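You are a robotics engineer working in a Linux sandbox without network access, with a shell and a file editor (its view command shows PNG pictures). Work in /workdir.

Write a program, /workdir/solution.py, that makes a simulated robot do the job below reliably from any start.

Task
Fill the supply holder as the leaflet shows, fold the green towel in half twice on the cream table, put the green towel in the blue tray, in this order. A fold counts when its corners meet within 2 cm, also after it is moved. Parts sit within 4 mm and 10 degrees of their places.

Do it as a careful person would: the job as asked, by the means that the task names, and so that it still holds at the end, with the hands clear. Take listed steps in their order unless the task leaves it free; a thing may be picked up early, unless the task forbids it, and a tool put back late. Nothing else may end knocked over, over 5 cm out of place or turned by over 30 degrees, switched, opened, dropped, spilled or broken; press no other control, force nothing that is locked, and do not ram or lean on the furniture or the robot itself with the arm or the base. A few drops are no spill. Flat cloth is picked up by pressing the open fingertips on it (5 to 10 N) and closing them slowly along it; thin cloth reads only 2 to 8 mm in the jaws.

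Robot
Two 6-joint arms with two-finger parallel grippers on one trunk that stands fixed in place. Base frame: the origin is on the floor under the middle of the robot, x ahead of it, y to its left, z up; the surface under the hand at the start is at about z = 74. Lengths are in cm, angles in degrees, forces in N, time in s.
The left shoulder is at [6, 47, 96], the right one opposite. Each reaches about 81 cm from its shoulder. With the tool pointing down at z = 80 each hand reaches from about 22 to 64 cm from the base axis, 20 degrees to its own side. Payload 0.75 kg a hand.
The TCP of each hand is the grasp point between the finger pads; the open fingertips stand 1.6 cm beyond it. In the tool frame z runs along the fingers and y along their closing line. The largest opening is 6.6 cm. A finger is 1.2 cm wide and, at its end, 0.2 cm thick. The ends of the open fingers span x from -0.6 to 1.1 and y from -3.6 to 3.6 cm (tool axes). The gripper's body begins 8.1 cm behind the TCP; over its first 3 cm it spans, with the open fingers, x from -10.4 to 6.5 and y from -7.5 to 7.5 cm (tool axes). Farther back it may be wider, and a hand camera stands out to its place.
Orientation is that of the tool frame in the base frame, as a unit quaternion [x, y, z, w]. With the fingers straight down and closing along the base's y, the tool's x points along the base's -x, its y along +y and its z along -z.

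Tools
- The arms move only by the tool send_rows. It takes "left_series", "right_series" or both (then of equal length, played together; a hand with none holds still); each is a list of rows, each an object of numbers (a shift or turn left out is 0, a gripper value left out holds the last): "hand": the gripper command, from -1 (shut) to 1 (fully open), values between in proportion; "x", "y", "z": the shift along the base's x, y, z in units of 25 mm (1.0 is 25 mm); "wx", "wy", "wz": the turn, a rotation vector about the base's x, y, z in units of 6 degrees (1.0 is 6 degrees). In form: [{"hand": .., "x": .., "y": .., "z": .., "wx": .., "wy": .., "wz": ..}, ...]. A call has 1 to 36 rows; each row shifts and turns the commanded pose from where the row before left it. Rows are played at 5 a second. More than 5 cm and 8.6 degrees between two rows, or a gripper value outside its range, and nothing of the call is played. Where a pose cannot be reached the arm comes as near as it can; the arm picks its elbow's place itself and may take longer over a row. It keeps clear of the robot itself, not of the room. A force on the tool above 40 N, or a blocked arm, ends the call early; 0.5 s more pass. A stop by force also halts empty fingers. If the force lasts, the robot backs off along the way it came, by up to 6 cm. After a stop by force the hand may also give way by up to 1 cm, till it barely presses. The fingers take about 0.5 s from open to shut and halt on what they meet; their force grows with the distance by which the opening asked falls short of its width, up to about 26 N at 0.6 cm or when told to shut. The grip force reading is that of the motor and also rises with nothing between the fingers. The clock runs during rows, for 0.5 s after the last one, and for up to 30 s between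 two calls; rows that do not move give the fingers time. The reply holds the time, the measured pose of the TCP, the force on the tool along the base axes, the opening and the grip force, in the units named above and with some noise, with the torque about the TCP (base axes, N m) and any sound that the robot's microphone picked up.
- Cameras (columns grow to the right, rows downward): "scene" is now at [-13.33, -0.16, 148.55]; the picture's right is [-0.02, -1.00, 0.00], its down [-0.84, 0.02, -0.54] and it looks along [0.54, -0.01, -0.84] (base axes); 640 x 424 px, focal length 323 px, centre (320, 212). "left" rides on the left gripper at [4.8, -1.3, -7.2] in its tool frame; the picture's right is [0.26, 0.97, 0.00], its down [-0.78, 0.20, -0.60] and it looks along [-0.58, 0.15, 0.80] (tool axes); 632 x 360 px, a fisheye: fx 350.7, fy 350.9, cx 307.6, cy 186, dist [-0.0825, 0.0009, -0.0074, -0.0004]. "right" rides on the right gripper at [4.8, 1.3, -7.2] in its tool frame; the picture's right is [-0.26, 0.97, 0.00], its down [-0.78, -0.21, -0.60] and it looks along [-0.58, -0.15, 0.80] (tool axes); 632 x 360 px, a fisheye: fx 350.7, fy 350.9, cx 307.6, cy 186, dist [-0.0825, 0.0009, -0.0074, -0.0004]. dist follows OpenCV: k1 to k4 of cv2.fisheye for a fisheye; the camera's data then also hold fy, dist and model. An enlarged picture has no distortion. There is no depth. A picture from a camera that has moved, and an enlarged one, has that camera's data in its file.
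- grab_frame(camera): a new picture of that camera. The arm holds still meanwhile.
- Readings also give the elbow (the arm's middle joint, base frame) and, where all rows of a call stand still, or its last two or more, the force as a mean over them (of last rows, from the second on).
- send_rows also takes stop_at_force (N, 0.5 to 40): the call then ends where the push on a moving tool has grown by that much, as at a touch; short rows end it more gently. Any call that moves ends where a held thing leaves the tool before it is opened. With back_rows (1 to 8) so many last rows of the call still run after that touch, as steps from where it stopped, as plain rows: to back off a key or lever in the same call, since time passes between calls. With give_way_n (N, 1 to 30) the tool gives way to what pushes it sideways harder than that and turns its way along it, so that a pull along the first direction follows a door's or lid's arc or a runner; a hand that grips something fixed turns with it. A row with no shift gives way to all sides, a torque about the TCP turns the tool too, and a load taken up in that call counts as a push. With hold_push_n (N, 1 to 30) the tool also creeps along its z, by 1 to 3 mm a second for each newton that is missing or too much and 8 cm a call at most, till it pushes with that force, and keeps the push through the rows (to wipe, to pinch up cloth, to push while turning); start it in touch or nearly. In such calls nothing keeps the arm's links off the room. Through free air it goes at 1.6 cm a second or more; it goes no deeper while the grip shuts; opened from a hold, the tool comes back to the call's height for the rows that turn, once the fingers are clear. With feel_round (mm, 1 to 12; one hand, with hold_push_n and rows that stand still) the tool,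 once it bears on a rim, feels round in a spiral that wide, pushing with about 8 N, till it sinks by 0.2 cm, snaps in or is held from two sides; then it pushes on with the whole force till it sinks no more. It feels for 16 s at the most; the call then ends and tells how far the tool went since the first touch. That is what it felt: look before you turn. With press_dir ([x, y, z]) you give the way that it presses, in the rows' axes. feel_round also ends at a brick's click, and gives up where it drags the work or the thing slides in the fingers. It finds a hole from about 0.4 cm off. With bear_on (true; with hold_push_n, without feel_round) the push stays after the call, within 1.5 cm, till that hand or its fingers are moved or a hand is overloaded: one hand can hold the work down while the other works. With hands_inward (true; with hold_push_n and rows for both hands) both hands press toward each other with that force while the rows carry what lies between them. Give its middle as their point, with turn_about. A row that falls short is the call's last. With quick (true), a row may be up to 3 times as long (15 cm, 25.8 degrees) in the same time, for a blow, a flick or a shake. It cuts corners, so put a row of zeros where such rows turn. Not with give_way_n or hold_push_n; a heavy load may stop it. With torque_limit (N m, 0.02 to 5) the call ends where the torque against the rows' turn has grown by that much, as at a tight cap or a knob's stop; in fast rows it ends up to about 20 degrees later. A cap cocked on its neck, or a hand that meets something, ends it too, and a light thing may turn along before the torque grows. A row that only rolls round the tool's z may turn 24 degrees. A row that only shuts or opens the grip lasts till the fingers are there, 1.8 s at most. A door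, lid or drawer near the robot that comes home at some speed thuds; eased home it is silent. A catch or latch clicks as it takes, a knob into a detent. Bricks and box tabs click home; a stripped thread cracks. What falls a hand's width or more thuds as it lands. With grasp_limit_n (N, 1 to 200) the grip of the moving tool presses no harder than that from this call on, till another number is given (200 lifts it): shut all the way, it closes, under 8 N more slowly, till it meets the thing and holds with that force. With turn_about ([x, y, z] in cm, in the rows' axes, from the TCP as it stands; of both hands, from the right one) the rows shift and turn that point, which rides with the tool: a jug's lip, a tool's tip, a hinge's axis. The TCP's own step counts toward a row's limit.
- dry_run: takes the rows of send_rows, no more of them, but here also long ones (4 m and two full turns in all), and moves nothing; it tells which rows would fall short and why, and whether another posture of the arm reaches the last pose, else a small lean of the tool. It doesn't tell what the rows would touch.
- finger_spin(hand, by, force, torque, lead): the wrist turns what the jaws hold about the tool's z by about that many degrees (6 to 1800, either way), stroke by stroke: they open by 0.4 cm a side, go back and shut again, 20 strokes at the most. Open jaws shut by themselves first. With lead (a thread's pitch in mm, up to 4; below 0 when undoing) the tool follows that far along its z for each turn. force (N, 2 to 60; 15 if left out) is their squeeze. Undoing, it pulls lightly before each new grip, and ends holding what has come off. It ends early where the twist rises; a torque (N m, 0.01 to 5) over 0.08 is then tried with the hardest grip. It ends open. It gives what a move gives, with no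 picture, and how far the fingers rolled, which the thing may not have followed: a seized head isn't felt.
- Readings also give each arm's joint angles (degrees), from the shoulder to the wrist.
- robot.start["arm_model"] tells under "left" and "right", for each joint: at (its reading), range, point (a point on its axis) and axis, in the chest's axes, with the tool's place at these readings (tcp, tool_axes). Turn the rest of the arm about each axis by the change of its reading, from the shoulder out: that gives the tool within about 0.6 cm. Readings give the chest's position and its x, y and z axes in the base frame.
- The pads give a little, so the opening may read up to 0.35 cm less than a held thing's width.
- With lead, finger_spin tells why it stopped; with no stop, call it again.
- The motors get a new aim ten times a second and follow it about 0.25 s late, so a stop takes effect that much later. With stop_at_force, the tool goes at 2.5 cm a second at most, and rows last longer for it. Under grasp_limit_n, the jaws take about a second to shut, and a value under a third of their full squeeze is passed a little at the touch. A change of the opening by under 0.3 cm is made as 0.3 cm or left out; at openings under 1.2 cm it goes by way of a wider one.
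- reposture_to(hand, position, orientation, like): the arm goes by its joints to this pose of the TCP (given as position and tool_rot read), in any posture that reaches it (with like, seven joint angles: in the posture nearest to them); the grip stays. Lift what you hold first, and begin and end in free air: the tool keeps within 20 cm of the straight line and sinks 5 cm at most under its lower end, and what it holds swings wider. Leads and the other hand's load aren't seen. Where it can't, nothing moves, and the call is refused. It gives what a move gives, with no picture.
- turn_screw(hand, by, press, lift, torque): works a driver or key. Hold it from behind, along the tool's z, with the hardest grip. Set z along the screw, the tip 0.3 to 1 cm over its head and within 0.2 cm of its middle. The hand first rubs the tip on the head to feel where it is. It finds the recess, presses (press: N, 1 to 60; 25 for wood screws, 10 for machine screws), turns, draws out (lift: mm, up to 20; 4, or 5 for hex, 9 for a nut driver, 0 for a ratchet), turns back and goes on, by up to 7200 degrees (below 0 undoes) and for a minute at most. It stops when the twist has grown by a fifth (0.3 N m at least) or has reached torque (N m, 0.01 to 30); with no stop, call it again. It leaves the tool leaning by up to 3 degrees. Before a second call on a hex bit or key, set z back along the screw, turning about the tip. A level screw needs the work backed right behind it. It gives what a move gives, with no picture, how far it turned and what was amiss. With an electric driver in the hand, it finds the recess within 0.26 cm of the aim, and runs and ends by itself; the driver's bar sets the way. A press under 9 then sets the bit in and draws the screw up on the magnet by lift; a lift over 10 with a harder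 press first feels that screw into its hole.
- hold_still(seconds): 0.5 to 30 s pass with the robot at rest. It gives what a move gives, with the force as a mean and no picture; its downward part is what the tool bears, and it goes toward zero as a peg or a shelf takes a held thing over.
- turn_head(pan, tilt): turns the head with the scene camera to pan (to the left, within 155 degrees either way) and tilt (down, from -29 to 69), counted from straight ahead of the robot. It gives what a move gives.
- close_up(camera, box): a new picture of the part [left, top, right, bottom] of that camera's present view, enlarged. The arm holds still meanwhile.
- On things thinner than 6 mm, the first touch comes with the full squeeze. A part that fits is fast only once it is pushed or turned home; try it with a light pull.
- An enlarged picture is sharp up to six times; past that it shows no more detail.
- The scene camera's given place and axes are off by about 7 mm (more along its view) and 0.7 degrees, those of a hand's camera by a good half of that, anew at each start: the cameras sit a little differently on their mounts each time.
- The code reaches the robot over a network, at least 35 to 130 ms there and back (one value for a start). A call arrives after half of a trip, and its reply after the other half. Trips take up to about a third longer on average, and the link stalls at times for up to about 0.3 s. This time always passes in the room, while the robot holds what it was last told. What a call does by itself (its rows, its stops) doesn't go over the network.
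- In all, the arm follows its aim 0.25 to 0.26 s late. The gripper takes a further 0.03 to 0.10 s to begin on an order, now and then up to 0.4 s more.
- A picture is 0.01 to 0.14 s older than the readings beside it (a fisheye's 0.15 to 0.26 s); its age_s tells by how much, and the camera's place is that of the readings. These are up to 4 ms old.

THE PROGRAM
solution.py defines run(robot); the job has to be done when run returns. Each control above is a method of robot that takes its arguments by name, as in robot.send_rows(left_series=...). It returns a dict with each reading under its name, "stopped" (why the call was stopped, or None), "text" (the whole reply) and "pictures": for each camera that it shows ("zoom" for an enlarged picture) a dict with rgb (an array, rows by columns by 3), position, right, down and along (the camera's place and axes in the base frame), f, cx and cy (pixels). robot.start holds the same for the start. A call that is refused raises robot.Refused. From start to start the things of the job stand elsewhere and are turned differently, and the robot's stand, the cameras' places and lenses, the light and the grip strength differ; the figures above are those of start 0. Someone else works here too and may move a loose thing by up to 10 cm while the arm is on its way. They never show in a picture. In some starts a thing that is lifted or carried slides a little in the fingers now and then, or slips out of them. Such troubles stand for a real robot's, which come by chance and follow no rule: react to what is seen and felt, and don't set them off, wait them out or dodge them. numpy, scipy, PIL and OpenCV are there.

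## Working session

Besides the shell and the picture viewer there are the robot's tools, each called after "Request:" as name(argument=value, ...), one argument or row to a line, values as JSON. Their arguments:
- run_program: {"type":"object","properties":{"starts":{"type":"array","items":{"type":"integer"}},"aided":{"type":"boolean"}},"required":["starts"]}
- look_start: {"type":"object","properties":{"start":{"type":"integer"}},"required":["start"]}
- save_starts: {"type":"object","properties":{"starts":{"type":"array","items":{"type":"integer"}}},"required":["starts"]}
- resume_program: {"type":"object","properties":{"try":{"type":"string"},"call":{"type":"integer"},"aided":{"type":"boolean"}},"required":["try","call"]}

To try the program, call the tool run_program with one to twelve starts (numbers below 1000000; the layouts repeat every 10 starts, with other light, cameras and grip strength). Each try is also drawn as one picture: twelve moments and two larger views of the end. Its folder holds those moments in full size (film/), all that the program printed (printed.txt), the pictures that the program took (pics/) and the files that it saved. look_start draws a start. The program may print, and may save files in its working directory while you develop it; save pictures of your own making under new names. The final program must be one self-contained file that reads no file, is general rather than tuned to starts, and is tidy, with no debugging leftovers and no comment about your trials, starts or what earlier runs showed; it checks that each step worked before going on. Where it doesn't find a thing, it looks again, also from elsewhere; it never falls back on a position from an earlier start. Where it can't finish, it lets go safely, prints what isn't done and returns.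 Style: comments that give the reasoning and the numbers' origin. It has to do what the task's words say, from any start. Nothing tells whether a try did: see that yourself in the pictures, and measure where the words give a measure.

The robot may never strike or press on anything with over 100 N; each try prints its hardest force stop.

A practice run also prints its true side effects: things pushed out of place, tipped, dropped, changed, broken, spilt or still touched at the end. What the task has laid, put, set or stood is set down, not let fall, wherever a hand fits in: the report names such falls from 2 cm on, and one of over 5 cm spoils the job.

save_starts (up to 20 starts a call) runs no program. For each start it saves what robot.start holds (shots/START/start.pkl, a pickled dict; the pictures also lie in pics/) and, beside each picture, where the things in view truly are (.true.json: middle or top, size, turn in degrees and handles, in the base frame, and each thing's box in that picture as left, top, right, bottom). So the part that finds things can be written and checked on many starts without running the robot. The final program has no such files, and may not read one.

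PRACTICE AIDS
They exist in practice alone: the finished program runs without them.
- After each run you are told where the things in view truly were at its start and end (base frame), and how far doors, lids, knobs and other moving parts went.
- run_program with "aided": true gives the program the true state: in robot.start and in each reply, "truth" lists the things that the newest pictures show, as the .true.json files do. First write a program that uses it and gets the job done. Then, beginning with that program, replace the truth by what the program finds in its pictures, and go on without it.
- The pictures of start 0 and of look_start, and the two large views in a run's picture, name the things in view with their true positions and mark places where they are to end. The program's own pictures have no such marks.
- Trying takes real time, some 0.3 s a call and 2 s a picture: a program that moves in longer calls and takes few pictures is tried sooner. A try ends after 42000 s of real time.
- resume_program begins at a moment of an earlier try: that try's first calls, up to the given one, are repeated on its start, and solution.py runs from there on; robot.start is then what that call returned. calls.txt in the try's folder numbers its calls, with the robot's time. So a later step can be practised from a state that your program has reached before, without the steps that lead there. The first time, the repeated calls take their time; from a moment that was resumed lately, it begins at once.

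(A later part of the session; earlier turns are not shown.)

```bash
cd /workdir && ls && wc -l src/*.py && cat build.sh && cat src/50_fill.py
```

```text
build.sh
dev
mont.py
pics
runs
shots
solution.py
src
src_v1
start0
   136 src/10_geometry.py
   348 src/15_things.py
   295 src/20_robot.py
   131 src/30_calib.py
   248 src/40_survey.py
   428 src/50_fill.py
   384 src/60_cloth.py
    37 src/90_main.py
  2007 total
#!/bin/bash
# build.sh final | [CAL=file.pkl] build.sh [extra dev files...]: concatenates the sources into solution.py
cd /workdir
if [ "$1" = final ]; then cat src/*.py | python3 -c "
import sys
ded=None
for l in sys.stdin:
    ind=len(l)-len(l.lstrip())
    if l.rstrip().endswith('#DEV'):
        if l.split('#DEV')[0].rstrip().endswith(':'): ded=ind
        continue
    if ded is not None and l.strip() and ind>ded: l=l[4:]
    else: ded=None
    sys.stdout.write(l)" > solution.py
else cat src/*.py dev/devlib.py "$@" > solution.py; fi
if [ -n "$CAL" ]; then echo "CAL='$(base64 -w0 $CAL)'" >> solution.py; fi
python3 -c "import ast;ast.parse(open('solution.py').read())"

# ---------------------------------------------------------------- filling the holder

PAD = np.array([0.12, 0.0, 0.7])   # the middle of the finger pads, tool axes
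SLACK = 1.3                        # how much wider than a fallen part the fingers open
GRIP = 20                          # N: holds the parts against the push into their seats and spares the bottle
TOP = TableTop(TABLE * UP)
AROUND = block([-26, -16, 0], [16, 24, 6])   # from the holder: the corner of the table that is kept for the supplies
LEANS = np.arange(-35, 51, 5)      # of a hand just over the table: beyond these, its cameras would touch it


class Filler:
    """Puts the parts into the holder with the left hand."""

    def __init__(self, rig, holder, leaflet, seats, table_edge):
        self.rig, self.arm, self.holder, self.leaflet, self.seats = rig, rig.left, holder, leaflet, seats
        self.table_edge = table_edge
        self.parts = {}      # by name, as last seen or left
        self.astray = set()  # names of those that stand neither freely on the table nor in their seats
        self.refuted = {}    # by name, where the hand's camera did not find the part standing
        self.spots = []      # places known to be on the table

    def seat(self, part):
        """Where the part's foot belongs."""
        return self.holder.world([*self.seats[part.name][:2], Holder.FLOOR])

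    @staticmethod
    def rim(part):
        """How high over the seat the part's foot meets its peg or its pocket's rim."""
        return (Holder.PEG_TOP if part.is_spool else Holder.RAIL_TOP) - Holder.FLOOR

    def is_home(self, part):
        return part.name not in self.astray and norm(self.parts.get(part.name, part).pos - self.seat(part)) < 0.1

    def note(self, part, astray=False):
        self.parts[part.name] = part
        self.astray = self.astray | {part.name} if astray else self.astray - {part.name}

    def others(self, part):
        return [p for name, p in self.parts.items() if name != part.name]

    def places(self, view, z):
        """A grid at height z over as much of the table near the holder as the picture shows."""
        grid = area(self.holder.pos, 40, z)
        return grid[view.inside(view.project(grid)) & (grid[:, 0] > self.table_edge) & (self.leaflet.distance(grid) > 1)
                    & (grid[:, 1] < self.holder.pos[1] + AROUND[-1, 1] + 2)]

    def seek(self, view, part, mask=None):
        """The part in any attitude and anywhere in the picture, or None."""
        middles = self.places(view, TABLE + 2.3)
        for other in self.others(part):
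            middles = middles[other.distance(middles) > 0.5]
        return locate_fallen(view, part, middles, self.others(part), mask)

    def survey(self):
        """See where the parts are, with the hands parked."""
        loose = [part for part in PARTS if not self.is_home(part)]
        self.parts = {part.name: self.parts[part.name] for part in PARTS if part not in loose}
        if self.parts:
            self.check_seats()
        if loose:
            self.find_loose(loose)

    def find_loose(self, loose):
        """A toppled part can pass for a standing one, so each is also sought in any attitude."""
        wide = self.rig.zoom(self.holder.pos + AROUND)
        feet = self.places(wide, TABLE)
        feet = feet[self.holder.distance(feet) > 1]
        standing = {part.name: locate(wide, part, feet) for part in loose}
        self.parts.update({name: part for name, part in standing.items() if part})
        for part in loose:
            stood, lying = standing[part.name], self.seek(wide, part)
            log(part.name,stood and stood.pos,lying and round(lying.tilt)) #DEV
            toppled = stood and lying and lying.tilt > 15 and norm(lying.middle - stood.middle) < 4
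            if stood and not toppled and norm(stood.pos - self.refuted.get(part.name, 0)) > 1:
                self.note(stood)
            elif lying or stood:
                self.note(lying or stood, astray=True)

    def check_seats(self):
        """Note the seated parts that do not show in their seats. On the rim, they seem a centimetre or more off."""
        view = self.rig.zoom(self.holder.world(block([-2, -12, 0], [14, 12, 8])))
        for part in self.parts.values():
            found = locate(view, part, area(part.pos, 3.5, part.pos[2]), self.others(part) + [self.holder])
            log('CHECK',part.name,found and found.pos-part.pos,tfoot(self.rig,part)) #DEV
            if not found or norm(found.pos - part.pos) > 0.6:
                self.astray.add(part.name)

    def calibrate(self):
        """Learn the left arm's error: roughly from the towel's checks, then from the holder itself."""
        self.survey()
        self.spots = [(a.pos + b.pos) / 2 for a, b in itertools.combinations_with_replacement(self.parts.values(), 2)]
        first_sighting(self.arm, look_for(self.rig, find_towel, "the towel"))
        self.arm.go((self.holder.world([0, 0, 12]), tool(0, 10)))
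        if not sight_thing(self.arm, self.arm.look(), self.holder, 1.4, list(self.parts.values())):
            raise Setback("the left hand's camera does not recognise the holder")

    @staticmethod
    def grip_height(part):
        """Of the pads over the part's foot: the fingertips have to stay above the rail when it is in a pocket."""
        return 1.9 if part.is_spool else 2.7

    @staticmethod
    def span(held):
        """How wide a part is between the fingers: across its body, or from end to end."""
        return 2 * held.radius if abs(held.axes[1, 2]) < 0.7 else held.height

    @staticmethod
    def opening(part):
        return min(2 * part.radius + 2.0, 6.5)

    def grasp_pose(self, part, foot, axes):
        return foot + UP * self.grip_height(part) - axes @ PAD, axes

    @staticmethod
    def clearance(pose, points, obstacles):
        return min(thing.distance(pose[0] + points @ pose[1].T).min() for thing in obstacles)

    def plan(self, part):
        """The tool axes for picking the part up and for setting it down that leave the hand most room.

        Both have the same lean, so that the part stays upright; a lean also gives reach.
        """
        obstacles, found = self.others(part) + [self.holder, self.leaflet], []
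        front = heading(self.holder.axes[:, 0])
        for lean in (10, 15, 20, 25, 0):
            choices = []
            for foot, opening, yaws in ((part.pos, self.opening(part), range(-100, 101, 10)),
                                        (self.seat(part), 2 * part.radius + 0.9, range(-40, 41, 10))):
                poses = {yaw: self.grasp_pose(part, foot, tool(front + yaw, lean)) for yaw in yaws}
                choices.append([(min(self.clearance(pose, hand_points(opening), obstacles), 1.0) - 0.004 * abs(yaw), pose[1])
                                for yaw, pose in poses.items() if self.arm.reaches(pose[0] + UP * 5, pose[1])])
            found += [(min(a, b) + 0.3 * (a + b) - 0.01 * abs(lean - 10), pick, place)
                      for (a, pick), (b, place) in itertools.product(*choices)]
        if not found:
            raise Trouble(f"the {part.name} is out of reach")
        return max(found, key=lambda plan: plan[0])[1:]

    def travel(self, pos, axes, held=None, opening=None):
        """Up, across and down, no higher than is needed to clear the things on the way by 1.5 cm."""
        now, now_axes = self.arm.pose()
        points, obstacles = hand_points(opening or self.arm.width), list(self.parts.values())
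        if held:
            points = np.vstack([points, held.rims(), held.pos])
            obstacles = self.others(held)
        turn, shares = rotvec(axes @ now_axes.T), np.linspace(0, 1, int(norm(pos - now)) + 4)
        way = np.vstack([at(now + t * (pos - now), 0) + points @ (rot(t * turn) @ now_axes).T for t in shares])
        height = min(now[2], pos[2])
        while min(thing.distance(way + UP * height).min() for thing in obstacles + [self.holder, TOP]) < 1.5:
            height += 0.5
        stopped = self.arm.go((at(now, max(height, now[2])), now_axes), (at(pos, max(height, pos[2])), axes), (pos, axes),
                              speed=17, opening=opening)
        log(' travel',round(height-TABLE,1),self.arm.pose()[0]-pos,stopped) #DEV
        self.check_grip(held)
        if norm(self.arm.pose()[0] - pos) > 2:   # the high corner of the way was just out of reach
            self.arm.go((pos, axes), speed=10)

    def check_grip(self, held):
        if held and abs(self.arm.width - self.span(held)) > 0.8:
            raise Setback(f"the {held.name} is not in the fingers")

    def sight_held(self, view, held):
        """The held part in tool axes, from a hand picture. If it doesn't fit where it was, it may have slid
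        down in the fingers or swung about them."""
        part = held.posed(view.tcp + view.tool @ held.pos, view.tool @ held.axes)
        mask, pivot, fits = finger_mask(self.arm, view, 5), view.tcp + view.tool @ PAD, []
        for swing, sunk in itertools.product((0, -12, 12), (0, 0.6, 1.2)):
            guess = part.moved(np.r_[swing * view.tool[:, 1], -sunk * UP], pivot)
            change, share = align(view, guess, [3, 3, 0, 0.3, 0.3, 0.3], (20, 14, 9, 6, 4, 3, 2), pivot,
                                  others=[self.holder], mask=mask)
            log(' held',swing,sunk,change,round(share,2)) #DEV
            fits.append((share - 0.1 * bool(fits), guess.moved(change, pivot)))
            if share > 0.55:
                break
        return max(fits, key=lambda fit: fit[0])[1].in_hand(view.tcp, view.tool)

    def in_room(self, held):
        tcp, axes = self.arm.pose()
        return held.posed(tcp + axes @ held.pos, axes @ held.axes)

    def hover(self, part):
        """Get the open hand over the part, following it if it has been moved. Returns it as seen from there
        and the tool axes for picking it up and for setting it down."""
        for _ in range(3):
            pick, place = self.plan(part)
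            above = at(self.grasp_pose(part, part.pos, pick)[0], TABLE + part.height + 3.5)
            self.travel(above, pick, opening=self.opening(part))
            view = in_shade(self.arm.look())
            mask = finger_mask(self.arm, view)
            seen = locate(view, part, area(part.pos, 11, TABLE), self.others(part) + [self.holder], mask, lift=0.4)
            log(' seen',seen and seen.pos-part.pos) #DEV
            keep(view,[seen or part],[],mask) #DEV
            if seen is None:
                self.refuted[part.name] = part.pos
                break
            if norm(seen.pos - part.pos) < 1.5:
                return seen, pick, place
            part = self.parts[part.name] = seen.levelled()
        raise Setback(f"the {part.name} is no longer where it was")

    def pick(self, part):
        """Grip the part; returns it in tool axes, and the tool axes for setting it down."""
        arm = self.arm
        seen, pick, place = self.hover(part)
        pos, _ = self.grasp_pose(part, seen.pos, pick)
        arm.go((at(pos, arm.pose()[0][2] - 1), pick), (pos + UP, pick), speed=10)
        arm.go((pos, pick), speed=5)
        miss = pos - arm.pose()[0]
        log(' at',miss) #DEV
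        if norm(miss[:2]) > 0.2:
            arm.nudge(PAD, miss)
        tcp, axes = arm.pose()
        arm.grip(0, rows=5, grasp_limit_n=GRIP)
        log(' grip',arm.width,arm.pose()[0]-pos) #DEV
        held = seen.posed(axes.T @ (seen.pos - tcp) * [1, 0, 1], axes.T)
        self.check_grip(held)
        return held, place

    def sight(self, held):
        """Learn from one hand picture how the part sits in the fingers and where the hand is over the holder."""
        view = self.arm.look()
        held = self.sight_held(view, held)
        sight_thing(self.arm, view, self.holder, 0.6, self.others(held) + [self.in_room(held)])
        log(' foot',self.in_room(held).pos-self.seat(held),'true',tfoot(self.rig,held)) #DEV
        return held

    def lower(self, held):
        """Steer the part down into its seat in small steps, till it bears on something.

        The seats leave 0.17 cm of room a side. The arm is soft, so the push is gentle as long as the command
        is no more than 0.6 cm ahead of the part; on the rim, it then drops in as soon as it is steered right.
        """
        seat, rim, ahead, stalls = self.seat(held), self.rim(held), 0.0, 0
        for _ in range(22):
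            miss = self.in_room(held).pos - seat
            over, off = miss[2] - rim, norm(miss[:2])
            if over > 0.7:
                down = over - 0.4
            elif over > -0.3:
                down = 0.3 if off < 0.12 + 0.3 * max(over, 0) or over < 0.1 else 0.0
            else:
                down = np.clip(miss[2] + 0.2, 0.3, 0.6)
            down = min(down, max(0.6 - ahead, 0) if over < 0.15 else 9)
            stalls += ahead > 0.45
            log('   step',miss,round(down,2),round(ahead,2),self.arm.reading('force')) #DEV
            if miss[2] < 0.1 or stalls > (0 if miss[2] < 0.4 else 4):
                return
            self.arm.nudge(held.pos, -miss * (0.8 if off > 0.06 else 0), down)
            self.check_grip(held)
            sunk = miss[2] - (self.in_room(held).pos - seat)[2]
            ahead = max(ahead + down - sunk, 0) if over - sunk < 0.15 else 0.0

    def insert(self, held, axes):
        """Carry the part to its seat and lower it in. Returns it as it then sits in the fingers, and whether it is home."""
        arm, seat, rim = self.arm, self.seat(held), self.rim(held)
        self.travel(seat + UP * (rim + 1.7) - axes @ held.pos, axes, held)
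        held = self.sight(held)
        for _ in range(5):
            part = self.in_room(held)
            # Too far off, tilted by over 4 degrees, or stuck: lift it clear and set it upright over the seat.
            if norm((part.pos - seat)[:2]) > 0.8 or part.axes[2, 2] < 0.997 or part.pos[2] < seat[2] + rim + 0.3:
                tcp, now = arm.pose()
                axes = rot(np.degrees(np.cross(part.axes[:, 2], UP))) @ now
                pos = seat + UP * (rim + 1.0) - axes @ held.pos
                arm.go((at(tcp, pos[2] + 0.8), now), (pos + 0.8 * UP, axes), (pos, axes), speed=6)
                held = self.sight(held)
            self.lower(held)
            held = self.sight(held)
            if self.in_room(held).pos[2] < seat[2] + 0.4:
                return held, True
            log(' RETRY') #DEV
        return held, False

    def release(self, held):
        self.arm.grip(2 * held.radius + 0.9)
        tcp, axes = self.arm.pose()
        self.arm.go((tcp + UP * (held.height - self.grip_height(held) + 2.5), axes), speed=10)

    def search(self, part):
        """Look further for a part that the survey missed: over the towel, then from above with the hand's camera."""
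        found = self.seek(self.rig.zoom(self.holder.pos + AROUND - 30 * LEFT), part)
        for offset in ([-12, -4, 0], [-12, 10, 0], [-22, 4, 0]):
            if not found:
                self.arm.go(self.arm.reachable(self.holder.pos + offset, 20, DOWN), speed=17, opening=FULL)
                view = self.arm.look()
                found = self.seek(view, part, finger_mask(self.arm, view))
        if not found:
            raise Setback(f"cannot find the {part.name}")
        self.note(found, astray=True)

    def room(self, held, pose):
        """How near the hand comes to other things on its last 3 cm to this pose. The tool's axes may be
        3 degrees off, so its far points need more room; its fingertips may come close to the table."""
        points = hand_points(self.span(held) + SLACK)
        points = np.vstack([points, points - 3 * UP])
        placed = pose[0] + points @ pose[1].T
        gaps = [thing.distance(placed) for thing in self.others(held) + [self.holder, self.leaflet]]
        return (np.min(gaps + [TOP.distance(placed) + 0.5], axis=0) - 0.05 * norm(points)).min()

    @staticmethod
    def righting(held):
        """The lean of the hand that brings a held part nearest to upright, and how many degrees are then left."""
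        ups = np.array([(tool(0, lean) @ held.axes)[2, 2] for lean in LEANS]).clip(-1, 1)
        left = np.degrees(np.arccos(np.abs(ups) if held.is_spool else ups))   # a spool's ends are alike
        best = np.argmin(left + 0.2 * np.abs(LEANS))
        return LEANS[best], left[best]

    def first_reachable(self, choices, part):
        """The best of these (merit, pose) that the arm gets to from above, its wrist staying over the table."""
        limit = self.arm.shoulder[1] + 11
        poses = [pose for _, pose in sorted(choices, key=lambda choice: -choice[0])
                 if (pose[0] - Arm.WRIST * pose[1][:, 2])[1] < limit]
        likely = (pose for pose in poses if self.arm.reaches(*pose) and self.arm.reaches(pose[0] + 5 * UP, pose[1]))
        for pos, axes in itertools.islice(likely, 15):
            if self.arm.can_go((pos + 5 * UP, axes), (pos, axes)):
                return pos, axes
        raise Setback(f"the {part.name} is out of reach")

    def grasp_fallen(self, part):
        """A pose for gripping a part in any attitude: with room for the hand, and so that a turn of the wrist
        can right it. If only its ends can be gripped, it is laid on a free spot and righted from there."""
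        up, now, choices = part.axes[:, 2], self.arm.pose()[1], []
        for yaw, lean, back, shallow in itertools.product(range(-120, 121, 10), range(-40, 51, 10), (0, 15, 30), (0, 0.8)):
            axes = rot([0, -back, 0]) @ tool(yaw, lean)
            along = axes[:, 1] @ up
            if not 0.1 < abs(along) < 0.99:
                closing = up * np.sign(along) if abs(along) > 0.5 else unit(axes[:, 1] - along * up)
                axes = rot(np.degrees(np.cross(axes[:, 1], closing))) @ axes
                pos = part.middle - axes @ (PAD + shallow * UP)
                held = part.in_hand(pos, axes)
                room = self.room(held, (pos, axes)) if self.span(held) + SLACK < FULL else -9
                if room > -0.7:
                    merit = min(6 * room, room, 0.8) - self.righting(held)[1] / 50 - axes[2, 2] / 2 - shallow
                    choices.append((merit - norm(rotvec(axes @ now.T)) / 400, (pos, axes)))
        return self.first_reachable(choices, part)

    def free_spot(self, held):
        """The pose for setting a held part on the table, as nearly upright as may be and with room round it."""
        lean, now, choices = self.righting(held)[0], self.arm.pose()[1], []
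        obstacles = self.others(held) + [self.holder, self.leaflet]
        for spot, yaw in itertools.product(self.spots, range(-120, 121, 20)):
            axes = tool(yaw, lean)
            pos = at(spot - axes @ held.middle, TABLE - (held.rims() @ axes[2]).min())
            room = min(self.room(held, (pos, axes)), self.clearance((pos, axes), held.rims(), obstacles) - 1.5)
            cramped = max(30 - norm(pos - Arm.WRIST * axes[:, 2] - self.arm.shoulder), 0)
            choices.append((min(6 * room, room, 1.5) - norm(rotvec(axes @ now.T)) / 300 - cramped / 10, (pos, axes)))
        return self.first_reachable(choices, held)

    def inspect(self, part, pose, reach, attitudes):
        """The part as the hand's camera shows it from this pose, within reach cm of where it was; or None."""
        self.travel(*pose, opening=FULL)
        view = self.arm.look()
        mask = finger_mask(self.arm, view)
        near = part.middle + list(itertools.product(np.linspace(-reach, reach, 9), repeat=3))
        seen = locate_fallen(view, part, near, self.others(part) + [self.holder], mask, 0.6, 0.12, attitudes)
        log('  true',tpose(self.rig,part),'tool',rotvec(pose[1]@DOWN.T)); keep(view,[seen or part],[],mask); saveview2(view,self,part) #DEV
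        return seen

    def stand_up(self, part):
        """Take up a stray part and set it on a free spot. Short of upright by 25 degrees, it still tips onto its foot."""
        arm, (pos, axes) = self.arm, self.grasp_fallen(part)
        # The arm's error changes with its posture, so the last look is taken from where the grip begins.
        ends = [part.axes, part.axes @ rot([180, 0, 0])] if part.is_spool else [part.axes]
        seen = self.inspect(part, (pos - 6 * axes[:, 2], axes), 1.2, ends) or part
        pos, held = pos + seen.middle - part.middle, part.in_hand(pos, axes)
        arm.go((pos - 6 * axes[:, 2], axes), (pos - 3.5 * axes[:, 2], axes), speed=8, opening=self.span(held) + SLACK)
        for back in (1.2, 0):
            arm.go((pos - back * axes[:, 2], axes), speed=4)
        held = part.posed(part.pos + seen.middle - part.middle, part.axes).in_hand(*arm.pose())
        held.pos = held.pos - held.middle * LEFT   # the closing jaws centre it
        arm.grip(0, rows=5, grasp_limit_n=GRIP)
        log('  regrip',arm.width,self.span(held),arm.pose()[0]-pos,'tool',rotvec(axes@DOWN.T),self.righting(held)) #DEV
        self.check_grip(held)
        pos, axes = self.free_spot(held)
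        self.travel(pos + 2 * UP, axes, held)
        arm.go((pos + 0.8 * UP, axes), speed=5)
        arm.send([{}] * 5, hold_push_n=3, press_dir=[0, 0, -1], bear_on=True)
        log('  stood',arm.pose()[0]-pos,pos,rotvec(axes@DOWN.T)); keep(arm.look(),[self.in_room(held)]); log('  true',tpose(self.rig,part)) #DEV
        arm.grip(self.span(held) + SLACK)
        tcp, axes = arm.pose()
        arm.go((tcp - 6 * axes[:, 2] + UP, axes), speed=8)

    def recover(self, part):
        """Get a stray part to stand freely on the table, unless it has dropped right into its seat."""
        rough = self.parts[part.name]
        seen = self.inspect(rough, self.arm.reachable(rough.middle + 1.5 * AHEAD, 9.5, DOWN), 2.8, ATTITUDES)
        if not seen:
            raise Setback(f"the hand's camera does not recognise the {part.name}")
        self.note(seen, astray=True)
        self.refuted.pop(part.name, None)
        if seen.tilt < 8 and norm(seen.pos - self.seat(part)) < 0.6:
            self.note(part.posed(self.seat(part), np.eye(3)))
            return
        self.stand_up(seen)
        self.rig.withdraw()
        self.survey()
        if part.name in self.astray or part.name not in self.parts:
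            raise Setback(f"the {part.name} does not stand upright yet")

    def fetch(self, part):
        """Bring a part into its seat; if it won't go in, put it back for a fresh grip."""
        if part.name not in self.parts:
            self.search(part)
        if part.name in self.astray:
            self.recover(part)
        if self.is_home(part):
            return
        held, place = self.pick(self.parts[part.name])
        tcp, axes = self.arm.pose()
        held, home = self.insert(held, place)
        if not home:
            self.travel(tcp + 0.3 * UP, axes, held)
            self.release(held)
            raise Setback(f"the {part.name} does not go into its seat")
        self.release(held)
        self.note(part.posed(self.seat(part), np.eye(3)))

    def fill(self):
        """Seat the parts in the leaflet's order; then see again to any that the scene camera shows out of place."""
        for checked in (False, True):
            for part in PARTS:
                log('==',part.name) #DEV
                persist(self.rig, self.fetch, part, tries=6, regroup=self.survey)
            self.rig.withdraw()
            if not checked:
                self.survey()
            if not self.astray:
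                return
```

```bash
cd /workdir && cat src/40_survey.py && cat /tmp/t8.py 2>/dev/null; cat dev/t_fv.py
```

```text
# ---------------------------------------------------------------- finding the things

WORK_AREA = ([15, -65], [100, 65])                # the table top as far as the arms reach, and some more
OVERVIEW = [[22, 56, TABLE], [22, -50, TABLE], [90, 60, TABLE + 14], [90, -50, TABLE]]
HEAD_VIEWS = [(5, 50), (20, 46), (-10, 54)]       # pan and tilt; the first shows all of WORK_AREA
TOWEL_SIZE = np.array([28.0, 40.0])               # flat, along x and y (measured in the scene camera's pictures)


class Leaflet(Solid):
    """The leaflet as an obstacle: a sheet of 43 by 29 cm that leans back by at least 15 degrees."""

    def __init__(self, left, right):
        """From the lower corners of its last drawing; its foot ends 1.7 cm before and beside the right one."""
        along = unit(left - right)
        back = np.cross(along, UP)
        super().__init__(at(right - 1.7 * (along + back), TABLE), np.column_stack([back, along, UP]) @ rot([0, 15, 0]))

    def gap(self, points):
        return box_gap(points, [0, 0, -5], [20, 43, 29])


def block(low, high):
    """The eight corners of a box."""
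    return np.array(list(itertools.product(*zip(low, high))), float)


def rectangles(view, colour, z, size):
    """Patches of a colour that might be a level rectangle of this size (long, short), the likeliest first:
    the middle of each, and axes with x along its long side."""
    plan, found = Plan(*WORK_AREA, 0.3, z), []
    for contour in blobs(plan.draw(view, colour_map(view, colour)) > 0.4, close=2, least=0.4 * np.prod(size) / 0.09):
        middle, sides, angle = cv2.minAreaRect(contour)
        misfit = norm(np.log(np.sort(sides)[::-1] * plan.cell / size)) + 1 - cv2.contourArea(contour) / np.prod(sides)
        yaw = angle + (90 if sides[1] > sides[0] else 0)
        found.append((misfit, at(plan.place(middle), TABLE), rot([0, 0, (yaw + 90) % 180 - 90])))
    return [f[1:] for f in sorted(found, key=lambda f: f[0]) if f[0] < 1.0]


def fit_in_scene(view, thing):
    """The thing moved to where a scene picture shows it, and the share of its edges found there.

    Its known size tells its distance, so its height over the table shows the camera's own error.
    """
    start = rough_shift(view, thing, 1.6)
    change, share = align(view, thing, [0.5, 0.5, 6, 2, 2, 1.5], (12, 8, 6, 4, 3, 2), start=start)
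    return thing.moved(change, thing.pos), share


def find_holder(rig, overview):
    size = [Holder.WIDTH, Holder.DEPTH]
    for middle, _ in rectangles(overview, "wood", TABLE + 1, size)[:3]:
        view = rig.zoom(middle + block([-11, -15, 0], [11, 15, 4]))
        for middle, axes in rectangles(view, "wood", TABLE + 1, size)[:1]:
            ways = [axes @ rot([0, 0, turn]) for turn in (90, -90)]
            holder, share = max((fit_in_scene(view, Holder(middle - way[:, 0] * size[1] / 2, way)) for way in ways),
                                key=lambda fit: fit[1])
            if share > 0.5:
                return holder
    return None


def find_tray(rig, overview):
    for middle, _ in rectangles(overview, "blue", TABLE + 2, 2 * Tray.HALF + 1)[:2]:
        view = rig.zoom(middle + block([-19, -16, 0], [19, 16, 4]))
        for middle, axes in rectangles(view, "blue", TABLE + 2, 2 * Tray.HALF + 1)[:1]:
            tray, share = fit_in_scene(view, Tray(middle, axes))
            if share > 0.4:
                return tray
    return None


def find_table_edge(rig, overview):
    """x of the table's near edge in front of the robot, or of as much of it as the robot's stand lets be seen."""
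    plan = Plan([15, -22], [60, 22], 0.25, TABLE)
    top = cv2.morphologyEx((plan.draw(overview, colour_map(overview, "cream")) > 0.5).astype(np.uint8), cv2.MORPH_OPEN, disc(1))
    return plan.low[0] + plan.cell * np.percentile(top.argmax(1)[top.any(1)], 30) if top.any() else None


def read_panel(view, contour):
    """If the patch is the leaflet's drawing of the filled holder from above: which part is at which seat,
    and the leaflet."""
    hull = cv2.convexHull(contour)
    corners = cv2.approxPolyDP(hull, 0.04 * cv2.arcLength(hull, True), True)[:, 0].astype(np.float32)
    if len(corners) != 4 or cv2.contourArea(corners) < 0.85 * cv2.contourArea(hull):
        return None
    corners = corners[[np.argmax(corners @ way) for way in ([-1, 1], [1, 1], [1, -1], [-1, -1])]]
    half, depth = Holder.WIDTH / 2, Holder.DEPTH   # the drawing has the pockets at the bottom, the pegs at the top
    to_picture = cv2.getPerspectiveTransform(np.float32([[0, half], [0, -half], [depth, -half], [depth, half]]), corners)
    seats = Holder.PEGS + Holder.POCKETS
    match = np.zeros((len(PARTS), len(seats)))
    for (i, part), (j, seat) in itertools.product(enumerate(PARTS), enumerate(seats)):
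        on_peg = j < len(Holder.PEGS)
        if on_peg == part.is_spool and (on_peg or part.radius < seat[2]):
            circle = ring([*seat[:2], 0], 0.3 if part.top_radius < 1 else 0.72 * part.radius)[:, :2]
            uv = cv2.perspectiveTransform(circle[None].astype(np.float32), to_picture)[0]
            shade = sample(colour_map(view, part.colour), uv)
            if part.colour == "orange":   # the bottle's white shoulder is larger than its cap, and not like wood
                uv = cv2.perspectiveTransform(ring([*seat[:2], 0], 1.15)[None, :, :2].astype(np.float32), to_picture)[0]
                shade = np.minimum(sample(colour_map(view, "white") + colour_map(view, "cream"), uv), 1)
            match[i, j] = shade.mean()
    chosen = linear_sum_assignment(-match)
    if np.sort(match[chosen])[1] < 0.4 or match[chosen].min() == 0:   # five clear ones also settle the sixth
        return None
    return {PARTS[i].name: seats[j] for i, j in zip(*chosen)}, Leaflet(*view.on_plane(corners[:2], TABLE + 2.3))


def find_leaflet(rig, overview):
    """The seat of each part as the leaflet shows it, and the leaflet itself; None if it cannot be read."""
    def drawings(view, least):
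        for contour in blobs(colour_map(view, "wood") > 0.3, close=1, least=least):
            shape = filled(cv2.convexHull(contour), view.rgb.shape)
            size = np.sqrt(shape.sum())
            around = cv2.dilate(shape, disc(0.15 * size + 1)) > cv2.dilate(shape, disc(0.05 * size))
            if colour_map(view, "white")[around].mean() > 0.4:
                yield contour

    found = list(drawings(overview, 60))
    if not found:
        return None
    view = rig.zoom(overview.on_plane(np.vstack(found), TABLE), margin=18)
    pixels = view.rgb.reshape(-1, 3)
    view.maps["table"] = np.median(pixels[pixels.min(1) > np.median(pixels.min(1))], axis=0) * CREAM / PAPER
    return next(filter(None, (read_panel(view, contour) for contour in drawings(view, 1000))), None)


class Towel:
    """The towel as a scene picture shows it from above: its green pattern, its outline, and the outline's
    corners (near left, near right, far right, far left)."""

    def __init__(self, view, rough):
        self.view, self.plan = view, Plan(rough.min(0) - 12, rough.max(0) + 12, 0.1, TABLE + 0.1)
        self.pattern = self.plan.draw(view, greenness(view.rgb))
        patches = blobs(self.pattern > 0.05, close=10, least=10 / self.plan.cell ** 2)
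        if not patches:
            raise Setback("the towel is not where it should be")
        checks = filled(patches[0], self.plan.shape)
        # Its pale stripes reach up to 0.7 cm beyond the green checks, and are a tenth greener than the table.
        top = blur(self.plan.draw(view, view.rgb), 0.8) + 2
        tint = np.log(top[..., 1] / top[..., 0])
        bare = self.plan.draw(view, colour_map(view, "cream")) * (1 - cv2.dilate(checks, disc(9)))
        tint -= blur(tint * bare, 20) / (blur(bare, 20) + 1e-6)
        cloth = checks | (tint > 0.06) & (top.min(2) > 30) & cv2.dilate(checks, disc(7))
        self.outline = self.plan.place(blobs(cv2.morphologyEx(cloth, cv2.MORPH_OPEN, disc(1)), close=10)[0])
        self.middle = (self.outline.min(0) + self.outline.max(0)) / 2
        angle = cv2.minAreaRect(self.outline[:, :2].astype(np.float32))[2]
        self.axes = rot([0, 0, (angle + 45) % 90 - 45])
        ways = np.array([[-1, 1, 0], [-1, -1, 0], [1, -1, 0], [1, 1, 0]]) @ self.axes.T
        self.corners = self.outline[np.argmax(self.outline @ ways.T, axis=0)]
        self.size = np.ptp(np.percentile(self.outline @ self.axes, [8, 92], axis=0), axis=0)[:2]

    def edge(self, point, way, half=1.2):
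        """Where a path 2 * half wide through point, going that way, leaves the towel."""
        offsets = self.outline - at(point, self.plan.z)
        along = offsets[np.abs(offsets @ np.cross(UP, way)) < half] @ way
        if not len(along):
            raise Setback("the towel lies out of shape")
        return at(point, TABLE) + way * along.max()


def find_towel(rig, overview):
    plan = Plan(*WORK_AREA, 0.3, TABLE)
    for contour in blobs(plan.draw(overview, colour_map(overview, "green")) > 0.4, close=4, least=60 / 0.09)[:1]:
        rough = plan.place(contour)
        return Towel(rig.zoom(block(rough.min(0) - [3, 3, 0], rough.max(0) + [3, 3, 2])), rough)
    return None


def look_for(rig, finder, what, overview=None):
    """Run a finder on a picture of the table; failing that, clear the view and try with the head turned."""
    found = finder(rig, overview or rig.zoom(OVERVIEW))
    for head in HEAD_VIEWS if found is None else ():
        rig.park()
        rig.aim_head(*head)
        found = finder(rig, rig.zoom(OVERVIEW))
        if found is not None:
            if head != HEAD_VIEWS[0]:
                rig.aim_head(*HEAD_VIEWS[0])
            break
    if found is None:
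        raise Trouble(f"cannot find {what}")
    return found


def level_scene(rig, holder, tray, eye):
    """Correct the scene camera, along its view and about the forward axis, so that both things stand on the table."""
    places = np.array([holder.world([Holder.DEPTH / 2, 0, 0]), tray.pos])
    along = unit(SCENE_PIVOT - eye)
    slopes = np.c_[np.radians(places[:, 1] - SCENE_PIVOT[1]), [along[2]] * 2]
    roll, shift = np.linalg.solve(slopes.T @ slopes + np.diag([0.1, 0.02]), slopes.T @ (TABLE - places[:, 2]))
    rig.scene_error = np.r_[roll, 0, 0, shift * along]
    return [thing.moved(rig.scene_error, SCENE_PIVOT).levelled() for thing in (holder, tray)]


def locate(view, part, feet, others=(), mask=None, lift=0.0):
    """The part standing at the best of these places, or None. lift is how far its height may be off."""
    part = part.posed(part.pos, np.eye(3))
    foot, score = best_foot(view, part, feet, mask)
    if score < 0.55:
        return None
    part = part.posed(foot, np.eye(3))
    pixels = view.focal[0] / norm(foot - view.pos)   # per cm
    reaches = [max(k * pixels, 2) for k in (0.4, 0.25, 0.15, 0.08, 0.05)]
    change, share = align(view, part, [0, 0, 0, 0.5, 0.5, lift], reaches, others=others, mask=mask)
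    return part.moved(change, foot) if share > 0.35 else None


NEIGHBOURS = np.array(list(itertools.product((-1, 0, 1), repeat=3)))
# How a fallen part may come to rest: on either end, on its side, or leaning on something.
ATTITUDES = [np.eye(3), rot([180, 0, 0])] + [rot([0, 0, yaw]) @ rot([0, tilt, 0]) for tilt, step in
                                             ((30, 45), (60, 30), (90, 15), (120, 30)) for yaw in range(0, 360, step)]


def locate_fallen(view, part, middles, others=(), mask=None, depth=0.2, least=0.3, attitudes=ATTITUDES):
    """The part in one of these attitudes or near it, with its middle at the best of these places, or None.

    depth is how far its height may be off. A true fit's merit is about 0.6, that of the room's clutter under
    0.2; least is the merit that is asked for.
    """
    view, pixels = in_shade(view), view.focal[0] / norm(middles.mean(0) - view.pos)   # per cm
    shade = colour_map(view, part.colour) * (1 if mask is None else 1 - mask)
    spots = sample(cv2.dilate(blur(shade, pixels) - blur(shade, 3 * pixels), disc(1.7 * pixels)), view.project(middles))
    middles = middles[spots >= 0.3 * spots.max()]   # near a patch of its colour that is about its size
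    guesses, fits = [], []
    for axes in attitudes:
        turned = part.posed(-part.waist * axes[:, 2], axes)
        possible = middles[:, 2] + turned.rims()[:, 2].min() > TABLE - 0.8
        if part.is_spool:   # its ends are alike, so the one in view counts as its top
            possible &= (view.pos - middles) @ axes[:, 2] > 0
        if possible.any():
            feet = turned.pos + middles[possible]
            feet = feet[np.argsort(outline_scores(view, turned, feet, mask))[-3:], None] + 0.3 * NEIGHBOURS
            scores = outline_scores(view, turned, feet.reshape(-1, 3), mask)
            guesses.append((scores.max(), part.posed(feet.reshape(-1, 3)[scores.argmax()], axes)))
    reaches = [max(k * pixels, 2) for k in (0.4, 0.25, 0.15, 0.1, 0.05, 0.05)]
    for _, guess in sorted(guesses, key=lambda guess: -guess[0])[:15]:
        change, share = align(view, guess, [10, 10, 10, 0.5, 0.5, depth], reaches, guess.middle, others=others, mask=mask)
        fit = guess.moved(change, guess.middle)
        odds = np.interp(fit.tilt, [5, 20, 70, 85, 95, 110, 165, 175], [1.25, 0.75, 0.75, 1, 1, 0.75, 0.75, 1])   # leaning is rare
        fits.append((odds * share * outline_scores(view, fit, fit.pos[None], mask)[0], fit))
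    merit, fit = max(fits, key=lambda fit: fit[0], default=(0, None))
    log('  fallen',part.name,len(middles),[round(g,2) for g in sorted(g[0] for g in guesses)[::-1][:3]],[(round(f[0],2),f[1].axes[:,2].round(1).tolist()) for f in sorted(fits,key=lambda f:-f[0])[:3]],fit and fit.middle) #DEV
    return fit if merit > least else None


def area(middle, half, z, cell=0.5):
    """A list of places on a level grid round middle."""
    return Plan(middle[:2] - half, middle[:2] + half + cell, cell, z).points.reshape(-1, 3)
import sys; sys.path.insert(0,'/workdir/dev')
from t_fv import *
src=open('/workdir/dev/mock.py').read(); ns={}; exec(src[:src.index("real=G[")],ns)
for run in ('093_start406','093_start405','093_start413','093_start410'):
  for v,part,others,mask,tr in list(cases(run))[::2]:
    near = part.middle + list(itertools.product(np.linspace(-2.8, 2.8, 9), repeat=3))
    G['log']=lambda *a:None
    s=locate_fallen(v,part,near,others[:-1],mask,depth=.6,least=.1)
    rig=Rig(ns['Robot']()); rig.left.rows=lambda steps:[row(s) for s in steps]; rig.park(); f=Filler(rig,others[-2],others[-1],{},25); f.parts={p.name:p for p in others[:-2]}
    t=time.time()
    try:
        pos,axes=f.grasp_fallen(s); h=s.in_hand(pos,axes); print(run,s.name,s.middle,s.axes[:,2],'tool',rotvec(axes@DOWN.T),'room',round(f.room(h,(pos,axes)),2),h.middle,f.righting(h),round(time.time()-t,1))
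    except Setback as e: print(run,e)
import sys,pickle; sys.path.insert(0,'/workdir/dev')
from t_fall import *
def thing(t):
    if t[0]=='Part': return next(p for p in PARTS if p.name==t[1]).posed(t[2],t[3])
    o=G[t[0]].__new__(G[t[0]]); o.pos,o.axes=t[2],t[3]; return o
def cases(run):
    for d in pickle.load(open(f'/workdir/runs/{run}/fv.pkl','rb')):
        v=View.__new__(View); v.__dict__.update(d['view'],maps={})
        class A: width=d['width']
        yield v,thing(d['part']),[thing(t) for t in d['others']],finger_mask(A,v),d['truth']
if __name__=='__main__':
  for run in sys.argv[1:]:
    for v,part,others,mask,tr in cases(run):
        if 'glue' not in part.name: continue
        near = part.middle + list(itertools.product(np.arange(-2.1, 2.2, 0.7), repeat=3))
        s=locate_fallen(v,part,near,others[:-1],mask,depth=.6,least=.1); print(run,tr); keep(v,[s or part],[],mask)
```

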